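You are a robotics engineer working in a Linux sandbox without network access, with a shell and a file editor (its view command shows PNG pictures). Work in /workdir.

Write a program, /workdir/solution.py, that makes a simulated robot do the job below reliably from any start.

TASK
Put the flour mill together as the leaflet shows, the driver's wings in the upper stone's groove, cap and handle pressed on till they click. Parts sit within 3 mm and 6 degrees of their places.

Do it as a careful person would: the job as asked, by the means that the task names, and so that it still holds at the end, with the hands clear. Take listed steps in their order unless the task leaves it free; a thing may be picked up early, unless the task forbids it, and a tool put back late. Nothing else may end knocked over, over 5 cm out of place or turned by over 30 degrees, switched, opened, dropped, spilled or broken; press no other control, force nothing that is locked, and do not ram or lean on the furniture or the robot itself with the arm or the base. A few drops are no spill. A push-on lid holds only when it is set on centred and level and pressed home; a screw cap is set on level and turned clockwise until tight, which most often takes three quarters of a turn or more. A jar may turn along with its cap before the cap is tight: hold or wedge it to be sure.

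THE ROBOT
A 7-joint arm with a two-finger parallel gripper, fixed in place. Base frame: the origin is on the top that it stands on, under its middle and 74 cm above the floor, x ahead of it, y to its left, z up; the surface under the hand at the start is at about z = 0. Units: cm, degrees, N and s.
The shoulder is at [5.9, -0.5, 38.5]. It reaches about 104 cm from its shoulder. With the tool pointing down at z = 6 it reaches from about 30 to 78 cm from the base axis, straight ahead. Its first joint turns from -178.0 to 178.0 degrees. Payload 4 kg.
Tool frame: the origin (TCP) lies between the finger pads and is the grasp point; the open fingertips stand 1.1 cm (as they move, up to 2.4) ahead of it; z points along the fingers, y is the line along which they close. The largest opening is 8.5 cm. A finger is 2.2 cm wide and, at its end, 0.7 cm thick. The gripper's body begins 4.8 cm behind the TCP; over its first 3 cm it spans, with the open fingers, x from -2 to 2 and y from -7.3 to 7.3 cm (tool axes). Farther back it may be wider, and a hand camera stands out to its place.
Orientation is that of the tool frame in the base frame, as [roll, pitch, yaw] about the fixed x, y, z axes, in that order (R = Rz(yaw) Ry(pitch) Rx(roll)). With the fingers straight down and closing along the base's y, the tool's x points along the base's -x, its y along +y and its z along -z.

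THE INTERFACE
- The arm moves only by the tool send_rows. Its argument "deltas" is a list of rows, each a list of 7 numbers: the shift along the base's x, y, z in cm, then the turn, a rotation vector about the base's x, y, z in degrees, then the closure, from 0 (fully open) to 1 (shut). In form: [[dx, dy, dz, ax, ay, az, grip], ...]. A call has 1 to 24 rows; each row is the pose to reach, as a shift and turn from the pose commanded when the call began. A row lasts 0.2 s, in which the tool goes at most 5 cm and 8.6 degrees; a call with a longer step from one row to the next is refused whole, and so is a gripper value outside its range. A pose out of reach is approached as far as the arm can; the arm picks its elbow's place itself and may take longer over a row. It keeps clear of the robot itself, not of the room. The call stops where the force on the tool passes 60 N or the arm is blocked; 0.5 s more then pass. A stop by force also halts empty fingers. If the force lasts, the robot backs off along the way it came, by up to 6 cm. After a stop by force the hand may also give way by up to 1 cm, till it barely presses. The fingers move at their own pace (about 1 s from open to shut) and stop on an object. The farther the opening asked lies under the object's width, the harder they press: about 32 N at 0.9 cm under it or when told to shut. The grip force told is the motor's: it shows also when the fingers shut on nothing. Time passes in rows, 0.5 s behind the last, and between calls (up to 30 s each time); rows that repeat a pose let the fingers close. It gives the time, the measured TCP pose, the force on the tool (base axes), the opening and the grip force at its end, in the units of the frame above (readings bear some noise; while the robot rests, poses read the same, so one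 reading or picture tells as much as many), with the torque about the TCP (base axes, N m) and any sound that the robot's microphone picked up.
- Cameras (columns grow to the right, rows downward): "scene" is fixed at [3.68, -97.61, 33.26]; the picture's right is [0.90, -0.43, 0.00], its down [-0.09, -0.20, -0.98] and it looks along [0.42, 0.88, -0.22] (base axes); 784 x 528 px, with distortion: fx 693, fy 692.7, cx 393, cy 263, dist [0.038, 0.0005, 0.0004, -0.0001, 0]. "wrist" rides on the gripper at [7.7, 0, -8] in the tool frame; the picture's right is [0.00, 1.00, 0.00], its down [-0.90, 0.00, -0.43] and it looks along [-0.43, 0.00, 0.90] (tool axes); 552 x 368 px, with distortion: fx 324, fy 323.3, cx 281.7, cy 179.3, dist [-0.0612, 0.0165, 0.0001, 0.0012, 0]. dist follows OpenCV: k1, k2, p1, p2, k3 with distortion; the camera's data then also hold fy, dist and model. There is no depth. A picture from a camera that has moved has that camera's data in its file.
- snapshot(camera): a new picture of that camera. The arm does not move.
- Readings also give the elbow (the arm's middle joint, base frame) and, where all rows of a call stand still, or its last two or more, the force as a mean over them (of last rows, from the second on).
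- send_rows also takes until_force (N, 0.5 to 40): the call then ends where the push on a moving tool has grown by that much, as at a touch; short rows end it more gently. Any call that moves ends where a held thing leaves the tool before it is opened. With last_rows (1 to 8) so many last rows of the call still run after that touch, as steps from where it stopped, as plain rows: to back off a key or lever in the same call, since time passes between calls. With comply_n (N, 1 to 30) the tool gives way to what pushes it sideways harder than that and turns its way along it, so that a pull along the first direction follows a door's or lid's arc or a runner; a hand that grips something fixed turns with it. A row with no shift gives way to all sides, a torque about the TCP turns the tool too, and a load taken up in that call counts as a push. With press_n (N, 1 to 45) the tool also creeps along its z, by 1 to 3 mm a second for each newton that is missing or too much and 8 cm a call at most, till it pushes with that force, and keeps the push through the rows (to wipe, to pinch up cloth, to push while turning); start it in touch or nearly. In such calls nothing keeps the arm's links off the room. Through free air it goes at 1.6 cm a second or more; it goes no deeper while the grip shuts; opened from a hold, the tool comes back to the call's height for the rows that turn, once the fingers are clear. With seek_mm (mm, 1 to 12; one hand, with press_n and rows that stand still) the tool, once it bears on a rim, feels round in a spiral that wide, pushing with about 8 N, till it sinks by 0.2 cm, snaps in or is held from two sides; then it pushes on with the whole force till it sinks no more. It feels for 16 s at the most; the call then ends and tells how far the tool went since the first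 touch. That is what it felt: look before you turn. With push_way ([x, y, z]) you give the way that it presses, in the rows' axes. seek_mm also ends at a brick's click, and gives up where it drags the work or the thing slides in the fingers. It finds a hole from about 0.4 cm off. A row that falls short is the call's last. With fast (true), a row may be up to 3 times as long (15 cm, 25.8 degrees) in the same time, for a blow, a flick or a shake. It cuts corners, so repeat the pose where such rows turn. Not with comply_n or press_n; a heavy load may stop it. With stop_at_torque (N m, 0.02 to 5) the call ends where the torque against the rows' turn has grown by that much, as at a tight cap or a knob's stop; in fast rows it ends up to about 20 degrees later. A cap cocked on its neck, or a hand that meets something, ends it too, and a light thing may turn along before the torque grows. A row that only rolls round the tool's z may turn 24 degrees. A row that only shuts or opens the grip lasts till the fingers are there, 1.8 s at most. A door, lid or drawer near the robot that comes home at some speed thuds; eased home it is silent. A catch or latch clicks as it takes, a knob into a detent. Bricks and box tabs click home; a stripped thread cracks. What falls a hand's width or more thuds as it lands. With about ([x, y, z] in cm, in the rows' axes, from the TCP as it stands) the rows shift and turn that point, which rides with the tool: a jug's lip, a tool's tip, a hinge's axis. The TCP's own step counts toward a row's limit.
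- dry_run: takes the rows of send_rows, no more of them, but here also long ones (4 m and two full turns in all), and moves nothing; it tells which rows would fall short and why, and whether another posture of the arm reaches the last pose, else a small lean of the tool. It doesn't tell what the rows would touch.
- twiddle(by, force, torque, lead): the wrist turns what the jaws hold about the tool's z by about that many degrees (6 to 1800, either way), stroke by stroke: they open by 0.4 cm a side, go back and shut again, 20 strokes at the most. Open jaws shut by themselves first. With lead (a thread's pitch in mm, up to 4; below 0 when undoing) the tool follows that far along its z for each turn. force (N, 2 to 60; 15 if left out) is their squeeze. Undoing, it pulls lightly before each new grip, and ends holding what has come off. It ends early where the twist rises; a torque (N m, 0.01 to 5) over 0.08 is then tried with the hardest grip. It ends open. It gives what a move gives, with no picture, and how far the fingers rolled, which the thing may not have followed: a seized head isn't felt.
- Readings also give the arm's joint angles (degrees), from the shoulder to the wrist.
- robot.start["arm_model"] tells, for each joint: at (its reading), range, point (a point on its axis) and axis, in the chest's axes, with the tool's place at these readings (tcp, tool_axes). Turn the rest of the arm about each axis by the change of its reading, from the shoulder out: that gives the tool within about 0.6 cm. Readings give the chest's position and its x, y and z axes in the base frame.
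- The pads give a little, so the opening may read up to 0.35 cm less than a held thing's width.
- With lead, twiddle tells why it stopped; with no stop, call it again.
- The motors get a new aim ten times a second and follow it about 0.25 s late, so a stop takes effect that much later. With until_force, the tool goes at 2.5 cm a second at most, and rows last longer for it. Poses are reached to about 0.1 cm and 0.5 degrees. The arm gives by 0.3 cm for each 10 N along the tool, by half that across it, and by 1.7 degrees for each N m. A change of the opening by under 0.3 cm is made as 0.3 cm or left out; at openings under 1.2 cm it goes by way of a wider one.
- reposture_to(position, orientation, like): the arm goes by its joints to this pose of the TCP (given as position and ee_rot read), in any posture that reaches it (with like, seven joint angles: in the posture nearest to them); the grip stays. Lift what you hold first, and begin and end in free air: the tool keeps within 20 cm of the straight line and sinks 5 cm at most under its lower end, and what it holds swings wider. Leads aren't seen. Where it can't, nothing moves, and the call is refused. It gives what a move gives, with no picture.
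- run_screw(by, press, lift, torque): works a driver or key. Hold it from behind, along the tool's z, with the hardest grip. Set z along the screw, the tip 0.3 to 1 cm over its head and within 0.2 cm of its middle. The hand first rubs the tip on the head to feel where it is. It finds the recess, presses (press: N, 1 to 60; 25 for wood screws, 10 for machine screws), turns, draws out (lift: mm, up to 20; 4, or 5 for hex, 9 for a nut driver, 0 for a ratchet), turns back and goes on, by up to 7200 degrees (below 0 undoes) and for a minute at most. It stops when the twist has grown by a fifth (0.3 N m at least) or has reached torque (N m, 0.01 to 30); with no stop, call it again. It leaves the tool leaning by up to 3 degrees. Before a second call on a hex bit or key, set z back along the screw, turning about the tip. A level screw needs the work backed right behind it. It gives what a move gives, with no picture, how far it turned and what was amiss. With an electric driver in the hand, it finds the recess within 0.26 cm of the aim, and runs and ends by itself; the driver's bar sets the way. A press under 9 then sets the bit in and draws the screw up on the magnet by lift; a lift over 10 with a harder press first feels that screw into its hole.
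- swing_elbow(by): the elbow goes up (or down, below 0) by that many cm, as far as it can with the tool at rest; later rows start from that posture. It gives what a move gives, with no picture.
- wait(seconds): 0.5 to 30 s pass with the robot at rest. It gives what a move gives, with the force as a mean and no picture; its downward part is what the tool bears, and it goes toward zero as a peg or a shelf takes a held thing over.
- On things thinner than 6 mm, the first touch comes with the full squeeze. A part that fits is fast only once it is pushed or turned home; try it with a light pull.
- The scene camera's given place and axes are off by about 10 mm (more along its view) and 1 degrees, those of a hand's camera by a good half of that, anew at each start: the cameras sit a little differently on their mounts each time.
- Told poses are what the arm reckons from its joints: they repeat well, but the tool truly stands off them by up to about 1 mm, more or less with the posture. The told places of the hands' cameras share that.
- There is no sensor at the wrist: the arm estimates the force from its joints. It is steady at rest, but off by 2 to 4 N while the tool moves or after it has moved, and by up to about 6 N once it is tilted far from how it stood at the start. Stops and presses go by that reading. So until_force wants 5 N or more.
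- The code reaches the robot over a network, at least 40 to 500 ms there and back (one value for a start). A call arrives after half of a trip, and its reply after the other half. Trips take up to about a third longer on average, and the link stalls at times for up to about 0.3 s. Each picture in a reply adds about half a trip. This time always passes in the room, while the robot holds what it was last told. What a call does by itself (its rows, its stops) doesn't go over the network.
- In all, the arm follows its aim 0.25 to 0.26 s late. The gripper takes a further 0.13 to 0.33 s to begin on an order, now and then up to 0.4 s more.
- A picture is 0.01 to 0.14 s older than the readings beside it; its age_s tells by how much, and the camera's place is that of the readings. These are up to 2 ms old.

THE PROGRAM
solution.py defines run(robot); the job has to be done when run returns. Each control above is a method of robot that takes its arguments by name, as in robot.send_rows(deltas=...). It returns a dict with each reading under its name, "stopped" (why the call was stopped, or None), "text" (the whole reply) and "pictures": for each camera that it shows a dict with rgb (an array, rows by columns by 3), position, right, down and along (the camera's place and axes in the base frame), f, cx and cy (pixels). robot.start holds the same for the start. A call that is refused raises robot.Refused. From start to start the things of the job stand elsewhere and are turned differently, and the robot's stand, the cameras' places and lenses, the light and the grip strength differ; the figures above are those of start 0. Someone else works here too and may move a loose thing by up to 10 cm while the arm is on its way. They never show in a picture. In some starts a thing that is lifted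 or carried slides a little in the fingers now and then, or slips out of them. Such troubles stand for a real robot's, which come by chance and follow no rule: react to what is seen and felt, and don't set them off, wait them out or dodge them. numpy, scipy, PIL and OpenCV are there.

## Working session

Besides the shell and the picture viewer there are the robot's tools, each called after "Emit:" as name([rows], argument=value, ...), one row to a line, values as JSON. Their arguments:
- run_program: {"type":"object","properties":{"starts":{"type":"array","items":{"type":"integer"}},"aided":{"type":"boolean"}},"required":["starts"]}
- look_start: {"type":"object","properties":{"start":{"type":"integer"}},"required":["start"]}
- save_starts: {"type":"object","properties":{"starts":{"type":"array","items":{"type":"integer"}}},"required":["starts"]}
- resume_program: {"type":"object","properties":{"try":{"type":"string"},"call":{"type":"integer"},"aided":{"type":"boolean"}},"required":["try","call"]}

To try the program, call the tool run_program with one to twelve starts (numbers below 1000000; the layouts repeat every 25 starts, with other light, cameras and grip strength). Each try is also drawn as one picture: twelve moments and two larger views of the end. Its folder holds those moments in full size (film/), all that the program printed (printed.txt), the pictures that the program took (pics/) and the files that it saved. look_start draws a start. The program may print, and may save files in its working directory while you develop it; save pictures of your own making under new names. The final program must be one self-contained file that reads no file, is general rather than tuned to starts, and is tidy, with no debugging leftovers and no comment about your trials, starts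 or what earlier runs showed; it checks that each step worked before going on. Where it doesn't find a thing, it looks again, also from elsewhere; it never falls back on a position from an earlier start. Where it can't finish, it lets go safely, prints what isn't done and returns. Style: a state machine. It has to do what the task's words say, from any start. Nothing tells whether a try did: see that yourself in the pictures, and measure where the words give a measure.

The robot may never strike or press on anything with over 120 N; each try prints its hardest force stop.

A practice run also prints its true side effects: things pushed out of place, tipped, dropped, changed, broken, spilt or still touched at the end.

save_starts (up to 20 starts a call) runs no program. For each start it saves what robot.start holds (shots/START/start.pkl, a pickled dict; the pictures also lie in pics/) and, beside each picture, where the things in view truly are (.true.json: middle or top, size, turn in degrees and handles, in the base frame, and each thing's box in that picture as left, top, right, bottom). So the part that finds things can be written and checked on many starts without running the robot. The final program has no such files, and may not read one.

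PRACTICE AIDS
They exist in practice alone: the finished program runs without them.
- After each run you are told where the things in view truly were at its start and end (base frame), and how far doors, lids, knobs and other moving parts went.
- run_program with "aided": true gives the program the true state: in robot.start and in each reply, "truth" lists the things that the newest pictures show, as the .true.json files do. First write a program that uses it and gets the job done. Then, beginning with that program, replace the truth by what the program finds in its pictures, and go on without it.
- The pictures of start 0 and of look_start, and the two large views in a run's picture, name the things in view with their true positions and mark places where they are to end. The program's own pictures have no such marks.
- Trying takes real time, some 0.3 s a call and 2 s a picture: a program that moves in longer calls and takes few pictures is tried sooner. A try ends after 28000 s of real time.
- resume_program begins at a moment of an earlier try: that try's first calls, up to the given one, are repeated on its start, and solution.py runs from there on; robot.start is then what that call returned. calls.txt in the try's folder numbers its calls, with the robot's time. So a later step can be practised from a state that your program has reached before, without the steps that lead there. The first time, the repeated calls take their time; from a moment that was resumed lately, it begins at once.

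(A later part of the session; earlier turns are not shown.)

```bash
cd /workdir && cat src/c_parts.py src/j_arm.py; cat dev/t73.py; cat dev/rec.py
```

```text
# ----------------------------------------------------------------------------
# The kit. Each part's origin is on its axis, at its foot, as it sits in the mill.
# The mill's frame: origin under the bush, x to the right, the drawer at -y.
# ----------------------------------------------------------------------------

WOOD, OAK, PINE, TIMBER, STEEL, MIRROR, COIL, IRON, SHADE, COPPER, BRASS, GRANITE, SANDSTONE, PAPER = range(14)
PRINT = 0.01

DECK, BUSH_TOP, FRONT, SILL = 6.2, 7.0, -9.5, 0.7
STONE, GROOVE = 2.2, 0.6
SPINDLE_LENGTH, SHOULDER = 15.6, 14.35
PIN_AT, PIN_TOP = 8.2, 2.9
BOARD = 1.0


def bush_shape():
    return lathe([(0.75, DECK), (1.7, DECK), (1.7, 6.58), (1.4, BUSH_TOP), (0.75, BUSH_TOP)], STEEL)


def housing_shape():
    return (box(both(17), (FRONT, 7), (SILL, DECK), OAK) + box(both(17), (FRONT, 7), (0, SILL), SHADE) + bush_shape()
            + box(both(2.8), (-5.2, -4.2), (DECK, DECK + PRINT), SHADE)
            + box(both(5.65), (FRONT - PRINT, FRONT), (SILL, 4.25), SHADE))


def stone_shape(stuff):
    return lathe([(1.8, 0), (5, 0), (5, STONE), (1.8, STONE)], stuff, 48)


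def runner_shape():
    stone = stone_shape(SANDSTONE)
    for ring in stone.corners.reshape(4, 48, 3):
        wall = math.asin(0.45 / ring[0, 0])
        half = np.r_[-0.98 * wall, 0.98 * wall, np.linspace(wall, math.pi - wall, 22)]
        ring[:, :2] = ring[0, 0] * np.c_[np.r_[np.cos(half), -np.cos(half)], np.r_[np.sin(half), -np.sin(half)]]
        ring[[0, 1, 24, 25], 2] = min(ring[0, 2], STONE - GROOVE)
    stone.stuff.reshape(4, 48)[2, [47, 0, 1, 23, 24, 25]] = SHADE
    stone.marks &= (stone.stuff[stone.sides] != SHADE).any(1)
    return stone.moved(np.eye(4))


def spindle_shape():
    return (lathe([(0, 0), (0.3, 0), (0.47, 0.3), (0.47, 5.6), (0, 5.6)], MIRROR, 16)
            + box(both(0.87), both(0.87), (5.6, SHOULDER), MIRROR)
            + lathe([(0, SHOULDER), (0.35, SHOULDER), (0.35, 15.37), (0.22, SPINDLE_LENGTH), (0, SPINDLE_LENGTH)],
                    STEEL, 16))


def driver_shape():
    return (disc(1.18, 0, 2.4, IRON) + box(both(7.2), both(0.79), (0.2, 0.8), IRON)
            + box(both(0.93), both(0.93), (2.4, 2.4 + PRINT), MIRROR))


def hopper_shape():
    return lathe([(4.9, 0), (5.1, 0), (5.1, 0.6), (5.85, 0.6), (5.85, 0.8), (2.5, 0.81), (5, 3.3), (5, 4.6),
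                  (4.7, 4.6), (4.7, 3.32), (1.98, 0.78), (1.98, 0.6), (4.9, 0.6)], COPPER, 40)


def bar_shape():
    foot = box((5.33, 5.7), both(1.75), (0, 0.7), IRON)
    return (box(both(11.4), both(2.2), (0.7, 1.7), IRON) + disc(0.71, 1.7, 1.7 + PRINT, MIRROR)
            + foot + foot.moved(turn(z=180)))


def crank_shape():
    pin = lathe([(0, 0.8), (0.39, 0.8), (0.39, 2.6), (0.26, PIN_TOP), (0, PIN_TOP)], STEEL, 16)
    return (disc(1.17, 0, 1.58, STEEL) + box((0.6, 9.2), both(1.55), (0, 0.8), STEEL) + pin.moved(shift(PIN_AT))
            + box(both(0.93), both(0.93), (1.58, 1.58 + PRINT), MIRROR))


def drawer_shape():
    walls = sweep([(1, -1), (1, 1), (-1, 1), (-1, -1)],
                  [(0, 0), (1, 0), (1, 3.17), (0.5, 3.17), (0.5, 0.4), (0, 0.4)], WOOD)
    side, inner = np.sign(walls.corners[:, :2]), np.abs(walls.corners[:, :1]) < 1
    walls.corners[:, :2] = side * (np.array([2.8, 3.9]) - inner * np.where(side < 0, [0.38, PRINT], 0.38))
    knob = lathe([(0, 0.56), (0.48, 0.56), (0.48, 1.3), (0.88, 1.3), (0.88, 2.1), (0.7, 2.3), (0, 2.3)], IRON, 20)
    return (walls.moved(shift(y=3.9)) + box(both(6.6), (-0.56, 0), (0, 3.68), WOOD)
            + knob.moved(shift(z=2) @ turn(x=90)))


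def push_on_shape(profile, stuff):
    """A rounded body with a bore in its foot."""
    return (lathe([(0, 0), *profile, (0, profile[-1][1])], stuff, plain=range(2, len(profile) + 1))
            + disc(0.5, -PRINT, 0, SHADE))


def cap_shape():
    return push_on_shape([(1.09, 0), (1.09, 1.35), (0.99, 1.66), (0.57, 2)], BRASS)


def handle_shape():
    return push_on_shape([(1, 0), (1.1, 2.12), (1.3, 3.4), (1.2, 4.2), (0.74, 4.6)], WOOD)


def leaflet_shape():
    sheet = box(both(42), (0, 0.3), (0, 30.2), PAPER).moved(shift(0, -9.4, 0.4) @ turn(x=-30))
    return sheet + box(both(42), both(19.3), (0, 0.3), PAPER)


# A place for the pads, which close along the frame's y. The hand may tilt about that line, and its fingertips
# pass the frame's origin by one of the depths; the shallower, the less safe, and so the dearer.
DEPTHS = ((2.0, 0.0), (1.6, 0.2), (1.25, 0.6), (0.95, 1.2), (0.65, 2.0), (0.35, 3.2))
Pinch = namedtuple("Pinch", "frame width cost tilts depths", defaults=(0.0, range(-180, 180, 10), DEPTHS))


def pinches(centre, width, abouts=(0,), cost=0.0):
    """Level pinches through a centre, turned about the part's axis."""
    return [Pinch(turn(z=about) @ pose(centre), width, cost + abs(about) / 100) for about in abouts]


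def end_to_end(length):
    return [Pinch(shift(z=length / 2) @ turn(x=90), length, 2.5, (0,), ((0.8, 0.0), (0.45, 1.0)))]


def corner_pinches(centre, width, half, flats):
    """Slanted pinches of a thing that lies flat, half high, with a corner of each pad just over the table."""
    return [Pinch(pose(centre), width, 3.5, (flat + slant,), ((depth, 0.0),))
            for flat, slant in product(flats, (-50, -40, -30, -20, 0, 20, 30, 40, 50))
            for depth in [(half - 0.13 - 1.1 * abs(math.sin(math.radians(slant)))) / math.cos(math.radians(slant))]]


def stone_pinches(abouts):
    """One finger goes into the stone's eye: straight, or for a far reach with a corner first, away from the groove."""
    found, depths = pinches((0, 3.21, 1.8), 3.58, abouts), ((1.5, 1.5), (1.2, 2.2), (0.9, 3.5))
    for tilt, (depth, cost), about, sign in product(range(25, 61, 5), depths, abouts, (1, -1)):
        sin, cos = math.sin(math.radians(tilt)), math.cos(math.radians(tilt))
        chord = depth * sin / cos + min(2.2 * cos, depth * cos / sin)
        if chord < 3.0 and abs(about) <= 60:
            wall = math.sqrt(1.8 ** 2 - chord ** 2 / 4)
            tip = shift(sign * (depth * sin / cos - chord / 2 + 1.1 * cos), (5 + wall) / 2, STONE - depth + 1.1 * sin)
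            found.append(Pinch(turn(z=about) @ tip, 5 - wall, cost, (-sign * tilt,), ((0.0, 0.0),)))
    return found


class Part:
    """A thing's shape, the turn after which it looks the same (0: round), the rolls at which it can lie,
    the places to hold it by, and the rolls from which it tips back onto its foot."""

    def __init__(self, shape, period, rolls=(0,), pinches=(), leans=()):
        self.shape, self.period, self.pinches = shape, period, pinches
        self.turns = [turn(z=yaw) for yaw in range(0, 360, period or 15)]
        self.rests, self.leans = [self.lying(roll) for roll in rolls], [self.lying(roll) for roll in leans]
        self.sprawl = max((apply(rest, shape.scatter(200)) for rest in self.rests), key=lambda p: np.var(p[:, :2]))

    def lying(self, roll):
        rolled = turn(*np.atleast_1d(roll)) @ pose(-self.shape.middle)
        return shift(z=-apply(rolled, self.shape.corners)[:, 2].min()) @ rolled


ASKEW, UPRIGHT, ENDWISE = range(-45, 46, 15), turn(x=90), turn(z=90)
PARTS = {
    "housing": Part(housing_shape(), 360),
    "bed stone": Part(stone_shape(GRANITE), 0, (0,), stone_pinches((0,))),
    "runner stone": Part(runner_shape(), 180, (0,), stone_pinches(range(-90, 90, 15))),
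    "spindle": Part(spindle_shape(), 90, (0, 90),
                    pinches((0, 0, 12.6), 0.87) + pinches((0, 0, 9), 0.87, cost=1)
                    + corner_pinches((0, 0, 11), 0.87, 0.45, (90, -90))),
    "driver": Part(driver_shape(), 180, (0, 90, 180),
                   pinches((0, 0, 2.1), 2.36, ASKEW)
                   + [Pinch(shift(0, y, 1.2) @ UPRIGHT, 2.4, 2.0) for y in (-0.5, 0.5)]
                   + [Pinch(shift(z=0.5) @ ENDWISE, 7.2, 2.0), Pinch(shift(z=1.7) @ ENDWISE, 2.36, 2.0)]),
    "spring": Part(lathe([(0.82, 0), (1, 0), (1, 3.17), (0.82, 3.17)], COIL, 24), 0, (0, 90),
                   pinches((0, 0, 2.7), 2.06) + pinches((0, 0, 0.5), 2.06, cost=0.5) + end_to_end(3.17)),
    "hoop": Part(lathe([(5.2, 0.2), (5.4, 0), (5.85, 0), (5.85, 5.4), (5.4, 5.4), (5.2, 5.2)], WOOD, 48), 0, (0, 90),
                 pinches((0, 5.47, 5.2), 0.74) + [Pinch(shift(0, 5.3, 2.7) @ UPRIGHT, 5.4, 2.0)]),
    "hopper": Part(hopper_shape(), 0, (0, 103, 180),
                   pinches((0, 4.78, 4.35), 0.44) + [Pinch(shift(0, 4.9, 2.3) @ UPRIGHT, 4.6, 2.0)]),
    "bar": Part(bar_shape(), 180, (0, (0, 90), 90, 180),
                [Pinch(shift(x, 0, 1.5), 2.2, x / 2) for x in (0, 2.5, 3.7)]
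                + corner_pinches((1, 0, 1.2), 2.2, 0.5, (180,))
                + [Pinch(shift(2, y, 1.2) @ UPRIGHT, 1.0, 2.0) for y in (-0.6, 0.6)]),
    "crank": Part(crank_shape(), 360, (0, 90, -90, 140, -140),
                  pinches((0, 0, 1.2), 2.34, ASKEW) + pinches((2.9, 0, 0.7), 1.55, cost=1.5)
                  + [Pinch(shift(3.3, 0, 0.4) @ UPRIGHT, 0.8, 0.5), Pinch(shift(PIN_AT, 0, 1.9) @ ENDWISE, 0.78, 2.0),
                     Pinch(shift(z=1.3) @ ENDWISE, 2.34, 2.0)]
                  + [Pinch(shift(0, y, 0.79) @ UPRIGHT, 1.58, 1.5) for y in (-0.8, 0.8)], (48, -48)),
    "cap": Part(cap_shape(), 0, (0, 90, 180),
                pinches((0, 0, 1.4), 2.18) + pinches((0, 0, 0.5), 2.18, cost=0.5) + end_to_end(2.0)),
    "handle": Part(handle_shape(), 0, (0, 85, 180),
                   pinches((0, 0, 3.7), 2.6) + pinches((0, 0, 1.2), 2.15, cost=1) + end_to_end(4.6)),
    "drawer": Part(drawer_shape(), 360, (0, (0, 90), (0, -90), -90, 180),
                   [Pinch(shift(0, 1.45, 2.2) @ ENDWISE, 5.6), Pinch(shift(0, 5.5, 1.6) @ ENDWISE, 5.6, 1.0),
                    Pinch(shift(0, 7.61, 2.9), 0.38, 2.0), Pinch(shift(0, 6.9, 1.58) @ UPRIGHT, 3.17, 2.0),
                    Pinch(shift(0, -0.28, 1.84) @ ENDWISE, 6.6, 2.5)]
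                   + [Pinch(shift(x, 4, 2.9) @ ENDWISE, 0.38, 2.0) for x in (-2.61, 2.61)]),
    "board": Part(box(both(28), both(30), (0, BOARD), PINE), 180),
    "leaflet": Part(leaflet_shape(), 360),
}

# A board carries a socket, in which the spindle stands, and a peg.
SOCKET_AT = shift(6, 11, BOARD)
SOCKET = lathe([(0.6, 0), (1.3, 0), (1.3, 2.8), (0.6, 2.8)], MIRROR, 24)
PEG = disc(0.45, 0, 1.5, MIRROR).moved(shift(-2, -7))
ROBOT_STAND = (box(both(24), (-12, 22.5), (0, 10), IRON) + disc(4, 10, 80, IRON).moved(shift(-3, 17.5))
               + disc(7, 10, 45, IRON).moved(shift(2)))


# ----------------------------------------------------------------------------
# The arm
# ----------------------------------------------------------------------------

def camera_pose(picture):
    return pose(picture["position"], Rotation.from_matrix(
        np.c_[picture["right"], picture["down"], picture["along"]]).as_matrix())


class Arm:
    """Moves the robot. It keeps the latest readings, and the aim: the pose last commanded."""

    def __init__(self, robot):
        self.robot = robot
        self.clicks, self.stuck = 0, False
        self.note(robot.start)
        self.aim = self.tool
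        self.closure = 0.0
        self.told_mount = inverse(self.tool) @ camera_pose(robot.start["pictures"]["wrist"])

    def note(self, reply):
        self.tool = pose(reply["position"], Rotation.from_euler("xyz", reply["ee_rot"], degrees=True).as_matrix())
        self.opening = reply["grip_width"]
        self.force = np.array(reply["contact_force"], float)
        self.joints = reply["joint angles"]
        self.elbow = np.array(reply["elbow"], float)
        self.stopped = reply.get("stopped")
        self.clicks += any(line.startswith("heard") and ("snap" in line or "click" in line)
                           for line in reply.get("text", "").splitlines())

    def stance(self):
        now = stance(self.aim)
        now[5] += 360 * round((self.joints[6] - now[5]) / 360)
        return now

    def follow(self, poses, **stops):
        """Goes through the poses, a row each. False if something stopped it."""
        rows = []
        for before, after in zip([self.aim] + poses, poses):
            step = change(before, after)
            count = math.ceil(max(np.linalg.norm(step[:3]) / 4.8, np.linalg.norm(step[3:]) / 8.2, 1))
            rows += [between(before, after, (k + 1) / count) for k in range(count)]
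        for first in range(0, len(rows), 24):
            origin, batch = self.aim, rows[first:first + 24]
            self.note(self.robot.send_rows(deltas=[[*map(float, change(origin, row)), self.closure] for row in batch],
                                           **stops))
            self.aim = batch[-1]
            if self.stopped and "on the row's line" in self.stopped:
                passed = [between(a, b, k / 8) for a, b in zip([origin] + batch, batch) for k in range(9)]
                self.aim = min(passed, key=lambda aim: apart(aim, self.tool))
            elif self.stopped or "press_n" in stops or "comply_n" in stops:
                self.aim = self.tool
            elif apart(self.aim, self.tool) > 2.0:
                self.aim, self.stopped, self.stuck = self.tool, "it fell short", True
            if self.stopped:
                return False
        return True

    def line(self, goal, pace=1.5, **stops):
        """Goes straight to a pose, by pace cm a row."""
        step = change(self.aim, goal)
        count = math.ceil(max(np.linalg.norm(step[:3]) / pace, np.linalg.norm(step[3:]) / (4 * max(pace, 0.3)), 1))
        return self.follow([between(self.aim, goal, (k + 1) / count) for k in range(count)], **stops)

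    def move_by(self, offset, pace=1.5, **stops):
        return self.line(within_reach(pose(offset) @ self.aim), pace, **stops)

    def lift_elbow(self, anyway):
        """The elbow drifts aside as the arm moves about; this brings it back on top."""
        sunk = (elbow_for(self.aim) - self.elbow)[2]
        if sunk > 1.5 or anyway:
            with suppress(self.robot.Refused):
                self.note(self.robot.swing_elbow(by=float(max(sunk, 0) + 0.6)))

    def tangled(self):
        """Whether the joints have drifted far from the posture that the plans reckon with."""
        return self.joints[5] < 0 or abs(self.joints[4]) > 150 or abs(self.joints[0] - stance(self.aim)[0]) > 80

    def reposture(self, goal):
        """Goes to a pose by the joints, into the posture that the plans reckon with."""
        angles = Rotation.from_matrix(goal[:3, :3]).as_euler("xyz", degrees=True)
        self.note(self.robot.reposture_to(position=goal[:3, 3].tolist(), orientation=angles.tolist(),
                                          like=joints_for(goal).tolist()))
        self.aim, self.stuck = self.tool, False

    def open_to(self, opening):
        self.closure = float(np.clip(1 - opening / FULL_OPENING, 0, 1))
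        self.follow([self.aim] * 3)

    def picture(self):
        """A picture from the hand, at rest in free air, where the aim can be set right by the readings."""
        self.note(self.robot.wait(seconds=0.5))
        picture = self.robot.snapshot(camera="wrist")["pictures"]["wrist"]
        self.tool = camera_pose(picture) @ inverse(self.told_mount)
        self.aim = between(self.aim, self.tool, 0.5 if apart(self.aim, self.tool) < 0.3 else 1.0)
        return picture
# find_held on recorded first looks at the held spindle; the runner at align and at the spindle's check
exec(open('dev/off.py').read()); exec(open('src/n_job.py').read()); VERBOSE=False
for d in [d for g in sys.argv[1:] for d in sorted(glob.glob('runs/'+g))]:
    L=open(d+'/log.txt').read().split('\n'); run=d[5:]; c=0
    def after(i,k): return [int(x.split(']')[0].strip(' [')) for x in L[i:] if x.endswith('snap')][:k]
    for i,l in enumerate(L):
        if l=='== align spindle':
            n,n2=after(i,2); ck=max(int(f[-8:-4]) for f in glob.glob(f'runs/{run}/ck*') if int(f[-8:-4])<n); st,J=job_of(f'runs/{run}/ck{ck:04d}.pkl')
            v=V(run,n); views=J.screened([v],'spindle'); at=find_held(PARTS['spindle'],v.tool@J.in_hand,J.grip,views)
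            s=f"{run} {n} held {likeness(PARTS['spindle'].shape,at,views)[0]:.2f} {terr('spindle',at,v)}"
            if not J.parking:
                J.in_hand=inverse(v.tool)@at; views=J.screened([v],'runner stone'); J.see_runner(views); r=J.world.at['runner stone']
                s+=f" | runner {likeness(PARTS['runner stone'].shape,r,views)[0]:.2f} {terr('runner stone',r,v)[:28]}"
            print(s,flush=True)
        if l=='== check spindle':
            ns=after(i,3); ck=max(int(f[-8:-4]) for f in glob.glob(f'runs/{run}/ck*') if int(f[-8:-4])<ns[0]); st,J=job_of(f'runs/{run}/ck{ck:04d}.pkl')
            views=J.screened([V(run,k) for k in ns],'runner stone'); was=terr('runner stone',J.world.at['runner stone'],views[-1])[:28]; J.see_runner(views); r=J.world.at['runner stone']
            print(f"      check runner {likeness(PARTS['runner stone'].shape,r,views)[0]:.2f} {terr('runner stone',r,views[-1])[:28]} was {was}",flush=True)

import pickle, time, os
TN={'housing':'flour mill housing','bed stone':'bed stone','runner stone':'runner stone','hoop':'wooden hoop','hopper':'hopper','driver':'winged driver','bar':'bearing bar','crank':'mill crank','cap':'spindle cap','handle':'crank handle','spring':'short spring','spindle':'spindle','drawer':'flour drawer','leaflet':'flour mill leaflet','board1':'hopper board','board2':'millstone board'}
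class Rec:
    """dev proxy: logs calls, keeps pictures with readings"""
    def __init__(s,robot,n=0):
        s._r=robot; s.start=robot.start; s.Refused=robot.Refused; s.n=n; s.last=robot.start; s.log=open('log.txt','w'); s.tag=''; s.truth={t['name']:t for t in robot.start.get('truth',None) or []}; s.pic=None; s.wall={}
    def __getattr__(s,name):
        f=getattr(s._r,name)
        def call(**kw):
            t0=time.time(); o=f(**kw); s.n+=1; s.wall[name]=s.wall.get(name,0)+time.time()-t0
            for t in o.get('truth',[]) or []: s.truth[t['name']]=t
            if name=='snapshot':
                d={k:v for k,v in s.last.items() if k not in('pictures','truth','text')}; d['pictures']=o['pictures']; d['truth']=o.get('truth'); d['tag']=s.tag
                pickle.dump(d,open(f's{s.n:04d}.pkl','wb')); s.pic=s.n
                s.log.write(f'  [{s.n}] snap\n')
            elif name!='dry_run':
                s.last=o; extra=[l for l in o['text'].split('\n') if l.split(':')[0] not in ('t','position','ee_rot','contact_force','wrist_torque','grip_width','grasp_force','joint angles','elbow','chest position','chest axes',"joints allow a turn about the tool's z of")]
                kk=' '.join(f"{k}={np.round(v,2).tolist()}" if k!='deltas' else f"{len(v)}x{np.round(v[-1],2).tolist()}".replace(' ','') for k,v in kw.items())
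                s.log.write(f"  [{s.n}] {name if name!='send_rows' else ''} {kk} p={o['position']} F={o['contact_force']} w={o['grip_width']} q={[round(a) for a in o['joint angles']]} {o['stopped'] or ''} {extra or ''}\n".replace(', ',','))
            s.log.flush()
            return o
        return call
REC=[None]; VERBOSE=False
np.set_printoptions(precision=2,suppress=True,linewidth=200)
def dbg(*a):
    t=' '.join(str(np.round(x,2)) if isinstance(x,(np.ndarray,float,np.floating)) else str(x) for x in a)
    if REC[0]: REC[0].log.write(t+'\n'); REC[0].log.flush()
    elif VERBOSE: print(t)
def err(n,at):
    if at is None: return 'none'
    c=apply(at,PARTS[n].shape.middle); s=f"at {c.round(2)} yaw {heading(at[:3,0]):.1f} tilt {angle(at[:3,2],Z):.1f}"
    T=REC[0].truth if REC[0] else {}
    ts=[T[TN[k]] for k in ([n] if n!='board' else ['board1','board2']) if TN[k] in T]
    if ts:
        t=min(ts,key=lambda t:np.linalg.norm(c-t['centre'])); d=c-t['centre']; p=PARTS[n].period
        if n=='board': d[2]=0
        s+=f" ERR {d.round(2)} y{wrap(heading(at[:3,0])-t['yaw'],p) if p else 0:.1f} t{angle(at[:3,2],Z)-t['tilt']:.0f}"+(' ***' if np.linalg.norm(d)>0.6 else '')
    return s
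def draw(v,items,f=1.0,crop=None,size=330):
    im=np.clip(v.rgb[:,:,::-1],0,255).astype(np.uint8); P=[v.pixels(outline(sh,at,v,4)[0]) for sh,at in items]
    if crop is not None:
        px=np.clip(v.pixels(apply(items[crop][1],items[crop][0].corners)),0,v.size); lo=px.min(0);hi=px.max(0); c=(lo+hi)/2; h=min(max(hi-lo)/2+20,260); s=size/(2*h)
        M=np.array([[s,0,size/2-s*c[0]],[0,s,size/2-s*c[1]]]); im=cv2.warpAffine(im,M,(size,size),flags=cv2.INTER_CUBIC)
    else:
        M=np.array([[f,0,(f-1)/2],[0,f,(f-1)/2]]); im=np.ascontiguousarray(cv2.resize(im,None,fx=f,fy=f,interpolation=cv2.INTER_CUBIC))
    for i,px in enumerate(P):
        for p in px@M[:,:2].T+M[:,2]: cv2.circle(im,tuple(np.round(p*16).astype(int)),11,[(0,255,0),(255,0,255),(255,255,0),(255,0,0)][i%4],-1,cv2.LINE_AA,4)
    return im
def show(tag,views,shape,at,more=()):
    if not REC[0] or at is None: return
    for k,v in enumerate(views):
        im=draw(v,[(shape,at),*more],crop=0,size=400); cv2.putText(im,f'{REC[0].n} {tag}',(3,14),0,0.5,(0,255,255),1); cv2.imwrite(f'o{REC[0].n:04d}_{tag.replace(" ","_")}_{k}.jpg',im)
def checkpoint(job,state):
    REC[0].log.write(f"  [time] {time.strftime('%T')} cpu {time.process_time():.0f} sim {REC[0].last['t']:.0f} "+' '.join(f'{k} {v:.0f}' for k,v in REC[0].wall.items())+'\n')
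    d={k:v for k,v in job.__dict__.items() if k not in('arm','world')}
    for k,v in d.items():
        if isinstance(v,tuple) and hasattr(v,'_fields'): d[k]=('NT',type(v).__name__,tuple(v))
    d['shunned']=[]
    w={k:v for k,v in job.world.__dict__.items() if k!='shapes'}; a={k:v for k,v in job.arm.__dict__.items() if k!='robot'}
    pickle.dump((state,d,w,a,REC[0].truth),open(f'ck{REC[0].n:04d}.pkl','wb'))
def resume(robot):
    state,d,w,a,T=pickle.load(open(f'/workdir/runs/{RESUME[0]}/ck{RESUME[1]:04d}.pkl','rb')); robot.n=RESUME[1]; robot.truth={**T,**robot.truth}
    robot.start={**robot.start,'pictures':{'wrist':dict(position=X,right=X,down=Y,along=Z)}}
    job=Job(robot); job.world.__dict__.update(w); job.arm.__dict__.update(a); job.arm.robot=robot
    for k,v in d.items(): setattr(job,k,globals()[v[1]](*v[2]) if isinstance(v,tuple) and len(v)==3 and v[0]=='NT' else v)
    job.step=next(s for s in STEPS if s.name==job.step.name) if 'step' in d else STEPS[len(job.done)]
    if 'experiment' in globals(): return experiment(job,state)
    job.run(RESUME[2] if len(RESUME)>2 else state)
def dev_run(robot):
    import traceback
    robot=REC[0]=Rec(robot)
    try:
        if RESUME: resume(robot)
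        elif 'dev_main' in globals(): dev_main(robot)
        else: Job(robot).run()
    except Exception as e:
        dbg('!! CRASH',traceback.format_exc()); print('CRASH',repr(e)[:80])
```

```bash
cd /workdir && grep -n "== " runs/050_start118/log.txt | sed -n 1,40p; awk '/== plan spindle/{f=1} f{print; c++} c>110{exit}' runs/050_start118/log.txt | grep -v '\[time\]' | cut -c1-230
```

```text
1:== start bed stone
131:== locate bed stone
149:== plan bed stone
152:== pick bed stone
166:== carry bed stone
172:== align bed stone
183:== insert bed stone
187:== release bed stone
192:== check bed stone
208:== locate bed stone
225:== plan runner stone
228:== pick runner stone
244:== carry runner stone
254:== align runner stone
265:== insert runner stone
269:== release runner stone
274:== check runner stone
293:== locate runner stone
311:== plan spindle
314:== pick spindle
328:== carry spindle
335:== align spindle
350:== insert spindle
462:== recover spindle
465:== carry spindle
469:== align spindle
480:== insert spindle
589:== recover spindle
592:== put_back spindle
594:== carry spindle
600:== recover spindle
603:== carry spindle
607:== align spindle
617:== insert spindle
624:== release spindle
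629:== locate spindle
692:== plan spindle
695:== pick spindle
709:== carry spindle
717:== align spindle
== plan spindle
plan 0.0 [-0.07  0.   13.02] 0.06 [56.11 30.42 13.95  1.5   9.88 -8.51] 2.87 0.06 [11.66 47.41 17.06 -4.34  8.98 25.83] 2.87 False
== pick spindle
go [56.1  30.42 18.95  1.5   9.88 -8.51] over 18.95 1
  [192]  18x[-0.54,3.37,-1.81,-6.56,-12.84,61.96,0.0] p=[23.99,21.76,20.74] F=[1.9,-0.6,0.5] w=8.53 q=[32,18,-10,133,-13,31,-45]  
  [193]  18x[-1.03,3.43,-1.81,-5.25,0.22,63.53,0.0] p=[22.93,25.14,18.92] F=[0.4,-2.1,-1.3] w=8.53 q=[41,28,-18,121,10,43,-18]  
  [194]  3x[0.0,0.0,0.0,0.0,0.0,0.0,0.66] p=[22.93,25.14,18.9] F=[0.4,-2.0,-1.2] w=2.88 q=[41,28,-18,121,10,43,-18]  ['mean force: [0.41,-2.02,-1.19]']
  [195] wait seconds=0.5 p=[22.93,25.14,18.9] F=[0.4,-2.0,-1.2] w=2.88 q=[41,28,-18,121,10,43,-18]  ['mean force: [0.42,-2.02,-1.16]']
  [196] snap
before pick [0.39] [-0.05 -0.07  0.02  0.07 -0.1  -0.06]
  [197]  2x[-0.02,-0.09,-1.97,0.09,-0.18,-0.04,0.66] until_force=12 p=[22.84,25.06,16.93] F=[0.7,-0.6,0.9] w=2.88 q=[42,31,-18,122,11,39,-19]  
  [198]  10x[-0.0,0.0,-3.0,0.0,0.0,0.0,0.66] until_force=9 p=[22.91,25.09,13.92] F=[-0.1,-0.6,0.7] w=2.88 q=[43,35,-16,123,13,34,-21]  
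  [199]  3x[0.0,0.0,0.0,0.0,0.0,0.0,1.0] p=[22.9,25.06,13.93] F=[0.9,-1.1,0.6] w=0.93 q=[43,35,-16,123,13,33,-21]  ['mean force: [0.69,-0.89,0.66]']
gripped 0.93 0.87 [ 0.07 -0.08 -0.05]
  [200]  10x[0.0,-0.0,6.0,0.0,0.0,0.0,1.0] p=[22.88,25.04,19.95] F=[-0.1,-1.0,0.0] w=0.68 q=[40,27,-19,121,9,44,-18]  
== carry spindle
go [11.62 47.34 26.93 -4.34  8.98 25.88] over 21.46 5
  [201]  1x[0.0,0.0,1.5,-0.0,0.0,-0.0,1.0] p=[22.89,25.05,21.41] F=[1.3,-1.6,0.6] w=0.68 q=[39,25,-20,119,8,47,-17]  
  [202]  15x[22.36,-8.11,0.0,0.16,-0.21,-7.36,1.0] p=[45.3,16.95,21.46] F=[0.7,0.5,-0.6] w=0.68 q=[17,36,-13,96,11,58,6]  
  [203]  2x[0.0,0.0,3.0,-0.0,-0.0,-0.0,1.0] p=[45.25,16.94,24.53] F=[1.0,0.5,-1.1] w=0.68 q=[16,33,-13,94,10,63,7]  
  [204]  6x[7.12,-7.52,2.46,-0.19,0.32,-2.68,1.0] p=[52.37,9.36,26.95] F=[0.4,1.6,0.5] w=0.71 q=[7,37,-11,83,10,71,17]  
== align spindle
  [205] wait seconds=0.5 p=[52.34,9.41,26.91] F=[0.5,1.3,0.3] w=0.71 q=[7,37,-11,83,10,71,16]  ['mean force: [0.45,1.41,0.36]']
  [206] snap
held 0.27 [-0.03  0.02  0.02  0.2   0.17 -3.99] at [52.24  9.59 21.75] yaw -146.6 tilt 0.4 ERR [ 0.04 -0.01  3.85] y4.4 t-2 ***
  [207]  5x[0.07,-0.02,-2.01,-0.24,-0.23,4.05,1.0] until_force=15 p=[52.47,9.53,26.53] F=[-0.2,1.3,3.1] w=0.71 q=[7,37,-12,83,11,70,18] stopped in row 4: the force on the tool changed by as much as was asked; the commanded pose no
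  [208] wait seconds=0.5 p=[52.4,9.5,26.53] F=[-0.2,1.2,1.4] w=0.71 q=[7,37,-12,83,11,70,18]  ['mean force: [-0.03,1.26,2.39]']
  [209] snap
held 0.33 [-0.01  0.01  0.    0.23  0.25 -4.  ] at [52.26  9.69 21.39] yaw -148.1 tilt 0.7 ERR [0.06 0.09 3.79] y1.9 t-1 ***
  [210]  4x[0.07,-0.06,-1.61,-0.49,-0.41,6.36,1.0] until_force=15 p=[52.48,9.49,26.51] F=[0.2,1.2,0.2] w=0.71 q=[8,36,-12,84,13,69,20] stopped in row 4: the force on the tool changed by as much as was asked; the commanded pose now
  [211] wait seconds=0.5 p=[52.37,9.48,26.51] F=[0.4,1.6,0.4] w=0.71 q=[8,36,-12,84,13,69,21]  ['mean force: [0.38,1.42,0.27]']
  [212] snap
held 0.31 [ 0.02  0.   -0.01  0.12  0.12  0.99] at [52.28  9.64 21.34] yaw -142.5 tilt 0.1 ERR [0.08 0.14 3.74] y5.5 t-2 ***
guide [0.28] [-0.02  0.05 -0.   -0.   -0.   -0.09] at [53.35 10.36  3.54] yaw 127.4 tilt 0.0 ERR [-0.05  0.16  0.04] y0.4 t0
  [213]  8x[0.06,-0.04,-2.2,-0.1,-0.08,-0.12,1.0] until_force=7.0 p=[52.39,9.52,26.51] F=[-0.1,1.2,0.1] w=0.71 q=[8,36,-12,84,13,69,21] stopped in row 3: the force on the tool changed by as much as was asked; the commanded pose no
== insert spindle
  [214]  24x[0.06,-0.04,-3.36,-0.1,-0.08,-0.12,1.0] until_force=7.0 p=[52.49,9.47,26.49] F=[0.1,0.9,-0.3] w=0.71 q=[8,37,-12,84,13,70,21] stopped in row 5: the force on the tool changed by as much as was asked; the commanded pose 
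  descend False 9.48 [0. 0. 0. 0. 0. 0.] [ 0.1  0.9 -0.3] 0
  [215] wait seconds=0.5 p=[52.43,9.41,26.51] F=[0.2,1.2,-0.9] w=0.71 q=[7,36,-12,84,13,69,21]  ['mean force: [0.33,1.16,-0.67]']
  [216] snap
held 0.24 [-0.    0.01  0.    0.1   0.11 -0.01] at [52.3   9.58 21.34] yaw -142.5 tilt 0.4 ERR [0.1  0.08 3.74] y5.5 t-2 ***
  [217]  2x[-0.0,-0.0,0.35,0.0,0.0,0.0,1.0] p=[52.41,9.39,26.82] F=[0.1,0.0,-1.7] w=0.71 q=[8,36,-12,84,13,70,21]  
  [218]  1x[-0.07,0.09,0.06,-0.23,-0.19,0.43,1.0] p=[52.38,9.47,26.86] F=[-0.3,-1.7,-1.2] w=0.68 q=[8,36,-12,84,13,70,21]  
  [219]  24x[0.02,-0.02,-3.34,0.0,0.0,-0.12,1.0] until_force=7.0 p=[52.35,9.53,26.52] F=[-0.4,-0.8,-0.7] w=0.71 q=[8,36,-12,84,13,69,21] stopped in row 7: the force on the tool changed by as much as was asked; the commanded pose n
  descend False 9.51 [-0.09  0.08  0.    0.    0.    0.5 ] [-0.4 -0.8 -0.7] 0
  [220]  2x[-0.0,-0.0,0.35,0.0,0.0,0.0,1.0] p=[52.38,9.44,26.81] F=[0.4,-0.9,-0.9] w=0.68 q=[8,36,-12,84,13,69,21]  
  [221]  2x[0.1,-0.25,0.01,0.0,0.0,-1.5,1.0] p=[52.46,9.28,26.91] F=[0.8,0.4,-0.9] w=0.68 q=[8,36,-12,84,13,70,20]  
  [222]  24x[-0.0,0.04,-3.31,-0.0,-0.0,0.24,1.0] until_force=7.0 p=[52.45,9.24,26.49] F=[0.6,-0.7,-0.9] w=0.68 q=[8,36,-12,84,13,69,20] stopped in row 7: the force on the tool changed by as much as was asked; the commanded pose no
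  descend False 9.48 [ 0.01 -0.17 -0.   -0.   -0.   -1.  ] [ 0.6 -0.7 -0.9] 0
  [223]  2x[-0.0,-0.0,0.35,0.0,0.0,0.0,1.0] p=[52.44,9.24,26.84] F=[0.0,-0.9,-1.2] w=0.68 q=[8,36,-12,84,13,70,20]  
  [224]  2x[0.11,0.33,-0.0,-0.0,-0.0,1.0,1.0] p=[52.6,9.55,26.83] F=[-0.6,-2.3,0.9] w=0.68 q=[8,36,-12,83,13,70,20]  
  [225]  24x[-0.03,-0.04,-3.34,0.0,0.0,0.0,1.0] until_force=7.0 p=[52.66,9.6,26.52] F=[-0.3,-1.7,1.0] w=0.68 q=[8,37,-12,84,13,70,20] stopped in row 7: the force on the tool changed by as much as was asked; the commanded pose now 
  descend False 9.51 [0.13 0.16 0.   0.   0.   0.  ] [-0.3 -1.7  1. ] 0
  [226]  2x[-0.0,-0.0,0.35,0.0,0.0,0.0,1.0] p=[52.62,9.51,26.87] F=[0.8,-2.6,-0.7] w=0.68 q=[8,36,-12,84,13,70,20]  
  [227]  2x[-0.36,-0.21,0.0,-0.0,-0.0,2.0,1.0] p=[52.23,9.33,26.87] F=[3.3,-1.4,0.2] w=0.68 q=[8,36,-12,84,14,69,22]  
  [228]  24x[0.06,0.01,-3.34,0.0,0.0,-0.47,1.0] until_force=7.0 p=[52.23,9.4,26.51] F=[2.5,-0.7,0.8] w=0.68 q=[8,36,-12,85,14,69,22] stopped in row 6: the force on the tool changed by as much as was asked; the commanded pose now l
  descend False 9.5 [-0.24 -0.04 -0.    0.    0.    2.  ] [ 2.5 -0.7  0.8] 0
  [229]  2x[-0.0,-0.0,0.35,0.0,0.0,0.0,1.0] p=[52.2,9.32,26.83] F=[2.2,0.5,0.5] w=0.68 q=[8,36,-12,84,14,69,22]  
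  [230]  4x[0.46,-0.1,0.01,0.0,0.0,-4.5,1.0] p=[52.7,9.28,26.91] F=[-0.4,0.8,0.3] w=0.68 q=[8,36,-12,83,12,70,20]  
  [231]  24x[-0.05,0.04,-3.3,-0.0,-0.0,0.59,1.0] until_force=7.0 p=[52.74,9.29,26.52] F=[-0.3,1.2,0.6] w=0.68 q=[8,37,-12,83,12,70,20] stopped in row 7: the force on the tool changed by as much as was asked; the commanded pose now
  descend False 9.51 [ 0.23 -0.14 -0.   -0.   -0.   -2.5 ] [-0.3  1.2  0.6] 0
  [232]  2x[-0.0,-0.0,0.35,0.0,0.0,0.0,1.0] p=[52.7,9.22,26.86] F=[0.5,0.1,0.5] w=0.68 q=[8,36,-12,83,12,70,20]  
  [233]  3x[-0.3,0.43,-0.01,-0.0,-0.0,2.5,1.0] p=[52.38,9.64,26.84] F=[0.9,-1.5,-0.3] w=0.68 q=[8,36,-12,84,13,70,20]  
  [234]  24x[0.02,-0.07,-3.36,0.0,0.0,0.0,1.0] until_force=7.0 p=[52.44,9.61,23.71] F=[0.0,-0.3,3.9] w=0.68 q=[9,38,-11,86,14,66,19]  
  [235]  24x[0.03,-0.09,-3.33,0.0,0.0,0.0,1.0] until_force=7.0 p=[52.49,9.63,23.7] F=[1.0,-0.3,0.9] w=0.68 q=[8,39,-11,86,14,66,19] stopped in row 5: the force on the tool changed by as much as was asked; the commanded pose now li
  descend False 6.69 [-0.08  0.28  0.    0.    0.    0.  ] [ 1.  -0.3  0.9] 0
  [236] wait seconds=0.5 p=[52.39,9.58,23.69] F=[1.9,-0.5,0.3] w=0.68 q=[8,38,-11,86,14,65,19]  ['mean force: [1.65,-0.31,0.43]']
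  [237] snap
held 0.27 [ 0.07 -0.07  0.04 -0.19 -0.26 -0.01] at [52.37  9.64 18.57] yaw -142.8 tilt 0.7 ERR [0.07 0.34 3.87] y4.2 t-1 ***
  [238]  2x[-0.0,-0.0,0.35,0.0,0.0,0.0,1.0] p=[52.33,9.56,24.02] F=[1.0,-0.8,-0.8] w=0.68 q=[8,38,-11,86,14,66,19]  
  [239]  1x[-0.09,-0.05,0.1,0.38,0.32,0.62,1.0] p=[52.29,9.51,24.12] F=[1.5,-1.8,-0.9] w=0.68 q=[8,38,-12,86,14,66,21]  
  [240]  24x[0.03,-0.02,-3.25,-0.0,-0.0,-0.16,1.0] until_force=7.0 p=[52.31,9.52,23.7] F=[0.9,-1.6,0.9] w=0.68 q=[8,38,-12,86,14,66,21] stopped in row 8: the force on the tool changed by as much as was asked; the commanded pose no
  descend False 6.72 [-0.09  0.08  0.    0.    0.    0.5 ] [ 0.9 -1.6  0.9] 0
  [241]  2x[-0.0,-0.0,0.35,0.0,0.0,0.0,1.0] p=[52.3,9.5,24.01] F=[0.4,-0.9,-0.2] w=0.68 q=[8,38,-12,86,14,66,21]  
  [242]  2x[0.1,-0.25,-0.01,0.0,0.0,-1.5,1.0] p=[52.4,9.28,24.04] F=[-0.3,-0.5,0.2] w=0.68 q=[8,38,-12,86,13,66,20]  
  [243]  24x[-0.0,0.06,-3.35,0.0,-0.0,0.33,1.0] until_force=7.0 p=[52.42,9.31,23.72] F=[-0.4,-0.7,1.5] w=0.68 q=[8,38,-11,86,13,66,20] stopped in row 6: the force on the tool changed by as much as was asked; the commanded pose now
  descend False 6.74 [ 0.01 -0.17 -0.   -0.   -0.   -1.  ] [-0.4 -0.7  1.5] 0
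  [244]  2x[-0.0,-0.0,0.35,0.0,0.0,0.0,1.0] p=[52.39,9.3,24.04] F=[0.4,0.2,0.4] w=0.68 q=[8,38,-12,86,13,66,20]  
  [245]  2x[0.11,0.33,-0.01,-0.0,-0.0,1.0,1.0] p=[52.52,9.61,24.02] F=[0.6,-0.6,0.8] w=0.68 q=[8,38,-12,85,13,66,20]  
  [246]  24x[-0.04,-0.05,-3.38,0.0,0.0,0.0,1.0] until_force=7.0 p=[52.55,9.61,23.67] F=[-0.5,-0.5,2.8] w=0.68 q=[8,39,-12,86,13,66,20] stopped in row 7: the force on the tool changed by as much as was asked; the commanded pose now
  descend False 6.69 [0.13 0.16 0.   0.   0.   0.  ] [-0.5 -0.5  2.8] 0
  [247]  2x[-0.0,-0.0,0.35,0.0,0.0,0.0,1.0] p=[52.53,9.56,24.0] F=[0.3,-1.0,1.1] w=0.68 q=[8,38,-12,85,13,66,20]  
  [248]  2x[-0.36,-0.21,-0.0,-0.0,-0.0,2.0,1.0] p=[52.13,9.39,24.01] F=[0.6,0.5,-0.8] w=0.68 q=[8,38,-12,86,14,66,22]  
  [249]  24x[0.08,0.02,-3.33,0.0,0.0,-0.66,1.0] until_force=7.0 p=[52.14,9.45,23.7] F=[0.2,-0.2,1.3] w=0.68 q=[8,38,-12,87,14,65,22] stopped in row 6: the force on the tool changed by as much as was asked; the commanded pose now l
  descend False 6.72 [-0.24 -0.04 -0.    0.    0.    2.  ] [ 0.2 -0.2  1.3] 0
  [250]  2x[-0.0,-0.0,0.35,0.0,0.0,0.0,1.0] p=[52.11,9.43,24.01] F=[0.3,-1.2,-1.6] w=0.68 q=[8,38,-12,87,14,66,22]  
  [251]  4x[0.46,-0.1,0.0,0.0,0.0,-4.5,1.0] p=[52.57,9.32,24.04] F=[0.7,-1.4,-1.2] w=0.68 q=[8,38,-11,85,13,66,19]  
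  [252]  24x[-0.07,0.05,-3.35,-0.0,-0.0,0.83,1.0] until_force=7.0 p=[52.66,9.36,23.7] F=[0.5,-1.8,-0.5] w=0.68 q=[8,39,-11,85,13,66,19] stopped in row 7: the force on the tool changed by as much as was asked; the commanded pose no
  descend False 6.72 [ 0.23 -0.14 -0.   -0.   -0.   -2.5 ] [ 0.5 -1.8 -0.5] 0
  [253]  2x[-0.0,-0.0,0.35,0.0,0.0,0.0,1.0] p=[52.63,9.26,24.02] F=[0.9,-1.8,-1.5] w=0.68 q=[8,38,-11,85,13,66,19]  
  [254]  3x[-0.3,0.43,0.01,-0.0,-0.0,2.5,1.0] p=[52.29,9.73,23.99] F=[0.5,-2.0,-0.3] w=0.68 q=[8,38,-12,86,13,66,20]  
  [255]  24x[0.03,-0.09,-3.38,0.0,0.0,0.0,1.0] until_force=7.0 p=[52.36,9.78,23.68] F=[0.5,-1.5,0.6] w=0.68 q=[8,38,-12,86,13,65,20] stopped in row 7: the force on the tool changed by as much as was asked; the commanded pose now l
  descend False 6.7 [-0.08  0.28  0.    0.    0.    0.  ] [ 0.5 -1.5  0.6] 0
  [256]  2x[-0.0,-0.0,0.35,0.0,0.0,0.0,1.0] p=[52.3,9.69,24.0] F=[-0.3,-1.8,0.4] w=0.68 q=[8,38,-12,86,13,66,20]  
  [257]  3x[-0.07,-0.57,0.0,-0.0,-0.0,3.5,1.0] p=[52.28,9.18,24.01] F=[-0.4,0.1,-0.4] w=0.68 q=[7,38,-12,87,14,65,23]  
  [258]  24x[0.05,0.1,-3.34,0.0,0.0,-1.16,1.0] until_force=7.0 p=[52.28,9.18,23.7] F=[-1.1,-0.4,0.7] w=0.68 q=[7,38,-12,87,14,65,23] stopped in row 7: the force on the tool changed by as much as was asked; the commanded pose now l
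  descend False 6.72 [-0.15 -0.28 -0.    0.    0.    3.5 ] [-1.1 -0.4  0.7] 0
  [259]  2x[-0.0,-0.0,0.35,0.0,0.0,0.0,1.0] p=[52.18,9.14,24.05] F=[0.2,-0.1,-0.5] w=0.68 q=[8,38,-12,87,14,65,23]  
  [260]  7x[0.47,0.4,0.0,0.0,0.0,-7.5,1.0] p=[52.68,9.58,24.07] F=[1.7,0.7,0.6] w=0.68 q=[8,39,-11,85,12,66,18]  
  [261]  24x[-0.11,-0.04,-3.33,-0.0,-0.0,1.32,1.0] until_force=7.0 p=[52.75,9.63,23.65] F=[1.2,-0.2,2.1] w=0.68 q=[8,39,-11,85,12,66,18] stopped in row 7: the force on the tool changed by as much as was asked; the commanded pose n
  descend False 6.67 [ 0.32  0.12  0.   -0.   -0.   -4.  ] [ 1.2 -0.2  2.1] 0
  [262] wait seconds=0.5 p=[52.72,9.52,23.7] F=[0.9,-0.1,2.1] w=0.68 q=[8,39,-11,85,12,66,18]  ['mean force: [1.0,-0.04,2.16]']
  [263] snap
held 0.24 [ 0.02 -0.    0.    0.05 -0.05 -4.99] at [52.73  9.63 18.56] yaw -151.3 tilt 0.2 ERR [0.23 0.43 3.86] y-0.3 t-3 ***
  [264]  2x[-0.0,-0.0,0.35,0.0,0.0,0.0,1.0] p=[52.69,9.5,23.99] F=[0.2,-0.1,0.9] w=0.68 q=[8,39,-11,85,12,66,18]  
  [265]  8x[-0.69,0.06,0.02,-0.08,0.12,8.83,1.0] p=[52.0,9.64,24.02] F=[1.6,-0.1,0.1] w=0.68 q=[8,38,-12,87,14,65,23]  
```

```bash
cd /workdir && for d in runs/0{36,44,48,50}_start*; do awk -v d=$d '/== pick spindle/{f=1} /== release spindle/{f=0} f&&/^gripped/{printf "%s g %s ", d, $2} f&&/w=/{match($0,/w=[0-9.]+/); w=substr($0,RSTART+2,RLENGTH-2); if(w<1.2) printf "%s ", w} END{print ""}' $d/log.txt | cut -c1-200; done
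```

```text
0.88 runs/036_start1 g 0.88 0.88 0.88 0.88 0.88 0.88 0.88 0.88 0.88 0.88 0.88 0.88 0.88 0.88 0.88 0.88 
0.88 runs/036_start13 g 0.88 0.88 0.88 0.88 0.88 0.88 0.88 0.88 0.88 0.88 0.88 0.88 0.88 0.88 0.88 
0.87 runs/036_start16 g 0.87 0.87 0.87 0.87 0.87 0.87 0.87 0.87 0.87 0.87 0.87 0.87 0.87 0.87 
0.93 runs/036_start18 g 0.93 0.93 0.93 0.89 0.89 0.89 0.89 0.89 0.89 0.89 0.89 0.89 0.89 
0.9 runs/036_start19 g 0.9 0.0 0.93 runs/036_start19 g 0.93 0.93 0.93 0.93 0.93 0.93 0.93 0.93 0.93 0.93 0.9 0.9 0.9 0.9 0.9 0.9 0.9 0.9 0.9 0.9 0.9 0.9 0.9 
0.92 runs/036_start24 g 0.92 0.92 0.92 0.92 0.92 0.92 0.88 0.88 0.88 0.88 0.88 0.88 0.88 0.88 0.88 0.88 0.88 0.88 0.88 0.88 0.88 0.88 0.88 0.88 0.88 0.88 0.88 0.88 0.88 0.88 0.88 0.88 0.88 0.88 0.88 0
0.91 runs/036_start32 g 0.91 0.91 0.88 0.88 0.88 0.88 0.88 0.88 0.88 0.88 0.88 0.88 0.88 0.88 0.88 
0.93 runs/036_start39 g 0.93 0.93 0.93 0.93 0.93 0.93 0.93 0.93 0.93 0.9 0.9 0.9 0.9 
0.88 runs/036_start44 g 0.88 0.88 0.88 0.88 0.88 0.88 0.88 0.88 0.88 0.88 0.88 0.88 0.88 0.88 
0.9 runs/036_start48 g 0.9 0.9 0.9 0.9 0.9 0.9 0.9 0.9 0.9 0.9 0.9 0.9 0.9 0.9 
0.88 runs/036_start50 g 0.88 0.88 0.88 0.88 0.88 0.88 0.88 0.88 0.88 0.88 0.88 0.88 0.88 
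0.92 runs/036_start58 g 0.92 0.92 0.88 0.88 0.88 0.88 0.88 0.88 0.88 0.88 0.88 0.88 0.88 
0.91 runs/044_start28 g 0.91 0.87 0.87 0.87 0.87 0.87 0.87 0.87 0.87 0.87 0.87 0.87 0.87 
0.89 runs/044_start29 g 0.89 0.89 0.89 0.89 0.89 0.89 0.89 0.89 0.89 0.89 0.89 0.89 0.89 
0.88 runs/044_start31 g 0.88 0.88 0.88 0.88 0.88 0.88 0.88 0.88 0.88 0.88 0.88 0.88 0.88 
0.93 runs/044_start33 g 0.93 0.93 0.93 0.93 0.93 0.87 0.87 0.87 0.87 0.87 0.87 0.87 0.87 
0.87 runs/044_start34 g 0.87 0.87 0.87 0.87 0.87 0.87 0.87 0.87 0.87 0.87 0.87 0.87 0.87 
0.92 runs/044_start36 g 0.92 0.92 0.92 0.92 0.92 0.92 0.88 0.88 0.88 0.88 0.88 0.88 0.88 0.88 
0.88 runs/044_start37 g 0.88 0.88 0.88 0.88 0.88 0.88 0.88 0.88 0.88 0.88 0.88 0.88 0.88 
0.87 runs/044_start43 g 0.87 0.87 0.87 0.87 0.87 0.87 0.87 0.87 0.87 0.87 0.87 0.87 0.87 0.87 0.87 
0.91 runs/044_start46 g 0.91 0.91 0.91 0.91 0.91 0.91 0.91 0.91 0.91 0.91 0.87 0.87 0.87 
0.88 runs/044_start47 g 0.88 0.88 0.88 0.88 0.88 0.88 0.88 0.88 0.88 0.88 0.88 0.88 0.88 0.88 0.88 0.88 
0.87 runs/044_start57 g 0.87 0.87 0.87 0.87 0.87 0.87 0.87 0.87 0.87 0.87 0.87 0.87 0.87 0.87 0.87 
0.88 runs/044_start69 g 0.88 0.88 0.88 0.88 0.88 0.88 0.88 0.88 0.88 0.88 0.88 0.88 0.88 
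0.92 runs/048_start75 g 0.92 0.92 0.92 0.92 0.89 0.89 0.89 0.89 0.89 0.89 0.89 0.89 0.89 0.89 0.89 
0.92 runs/048_start76 g 0.92 0.92 0.92 0.92 0.92 0.92 0.92 0.92 0.92 0.92 0.89 0.89 0.89 
0.91 runs/048_start77 g 0.91 0.91 0.91 0.88 0.88 0.88 0.88 0.88 0.88 0.88 0.88 0.88 0.88 0.88 
0.88 runs/048_start80 g 0.88 0.88 0.88 0.88 0.88 0.88 0.88 0.88 0.88 0.88 0.88 0.88 0.88 
0.93 runs/048_start85 g 0.93 0.87 0.87 0.87 0.87 0.87 0.87 0.87 0.87 0.87 0.87 0.87 0.87 0.87 0.87 
0.92 runs/048_start88 g 0.92 0.92 0.92 0.92 0.92 0.92 0.92 0.89 0.89 0.89 0.89 0.89 0.89 
0.92 runs/048_start89 g 0.92 0.88 0.88 0.88 0.88 0.88 0.88 0.88 0.88 0.88 0.88 0.88 0.88 
0.9 runs/048_start90 g 0.9 0.9 0.9 0.9 0.9 0.9 0.9 0.9 0.9 0.9 0.9 0.9 0.9 0.9 0.9 0.9 
0.87 runs/048_start91 g 0.87 0.87 0.87 0.87 0.87 0.87 0.87 0.87 0.87 0.87 0.87 0.87 0.87 0.87 
0.92 runs/048_start92 g 0.92 0.92 0.88 0.88 0.88 0.88 0.88 0.88 0.88 0.88 0.88 0.88 
0.92 runs/048_start95 g 0.92 0.92 0.92 0.92 0.92 0.88 0.88 0.88 0.88 0.88 0.88 0.88 0.88 
0.93 runs/048_start99 g 0.93 0.87 0.87 0.87 0.87 0.87 0.87 0.87 0.87 0.87 0.87 0.87 0.87 0.87 0.87 
0.92 runs/050_start112 g 0.92 0.92 0.92 0.92 0.92 0.92 0.92 0.92 0.92 0.92 0.92 0.88 0.88 
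0.92 runs/050_start113 g 0.92 0.92 0.88 0.88 0.88 0.88 0.88 0.88 0.88 0.88 0.88 0.88 0.88 0.88 0.88 
0.87 runs/050_start114 g 0.87 0.87 0.87 0.87 0.87 0.87 0.87 0.87 0.87 0.87 0.87 0.87 0.87 
0.87 runs/050_start115 g 0.87 0.87 0.87 0.87 0.87 0.87 0.87 0.87 0.87 0.87 0.87 0.87 0.87 0.87 0.87 0.87 
0.87 runs/050_start116 g 0.87 0.87 0.87 0.87 0.87 0.87 0.87 0.87 0.87 0.87 0.87 0.87 0.87 0.87 
0.87 runs/050_start117 g 0.87 0.87 0.87 0.87 0.87 0.87 0.87 0.87 0.87 0.87 0.87 0.87 0.87 
0.93 runs/050_start118 g 0.93 0.68 0.68 0.68 0.68 0.71 0.71 0.71 0.71 0.71 0.71 0.71 0.71 0.71 0.71 0.68 0.71 0.68 0.68 0.68 0.68 0.68 0.68 0.68 0.68 0.68 0.68 0.68 0.68 0.68 0.68 0.68 0.68 0.68 0.68 
0.88 runs/050_start119 g 0.88 0.88 0.88 0.88 0.88 0.88 0.88 0.88 0.88 0.88 0.88 0.88 0.88 
0.88 runs/050_start120 g 0.88 0.88 0.88 0.88 0.88 0.88 0.88 0.88 0.88 0.88 0.88 0.88 0.88 
0.88 runs/050_start121 g 0.88 0.88 0.88 0.88 0.88 0.88 0.88 0.88 0.88 0.88 0.88 0.88 0.88 0.88 
0.92 runs/050_start122 g 0.92 0.92 0.92 0.88 0.88 0.88 0.88 0.88 0.88 0.88 0.88 0.88 0.88 
```

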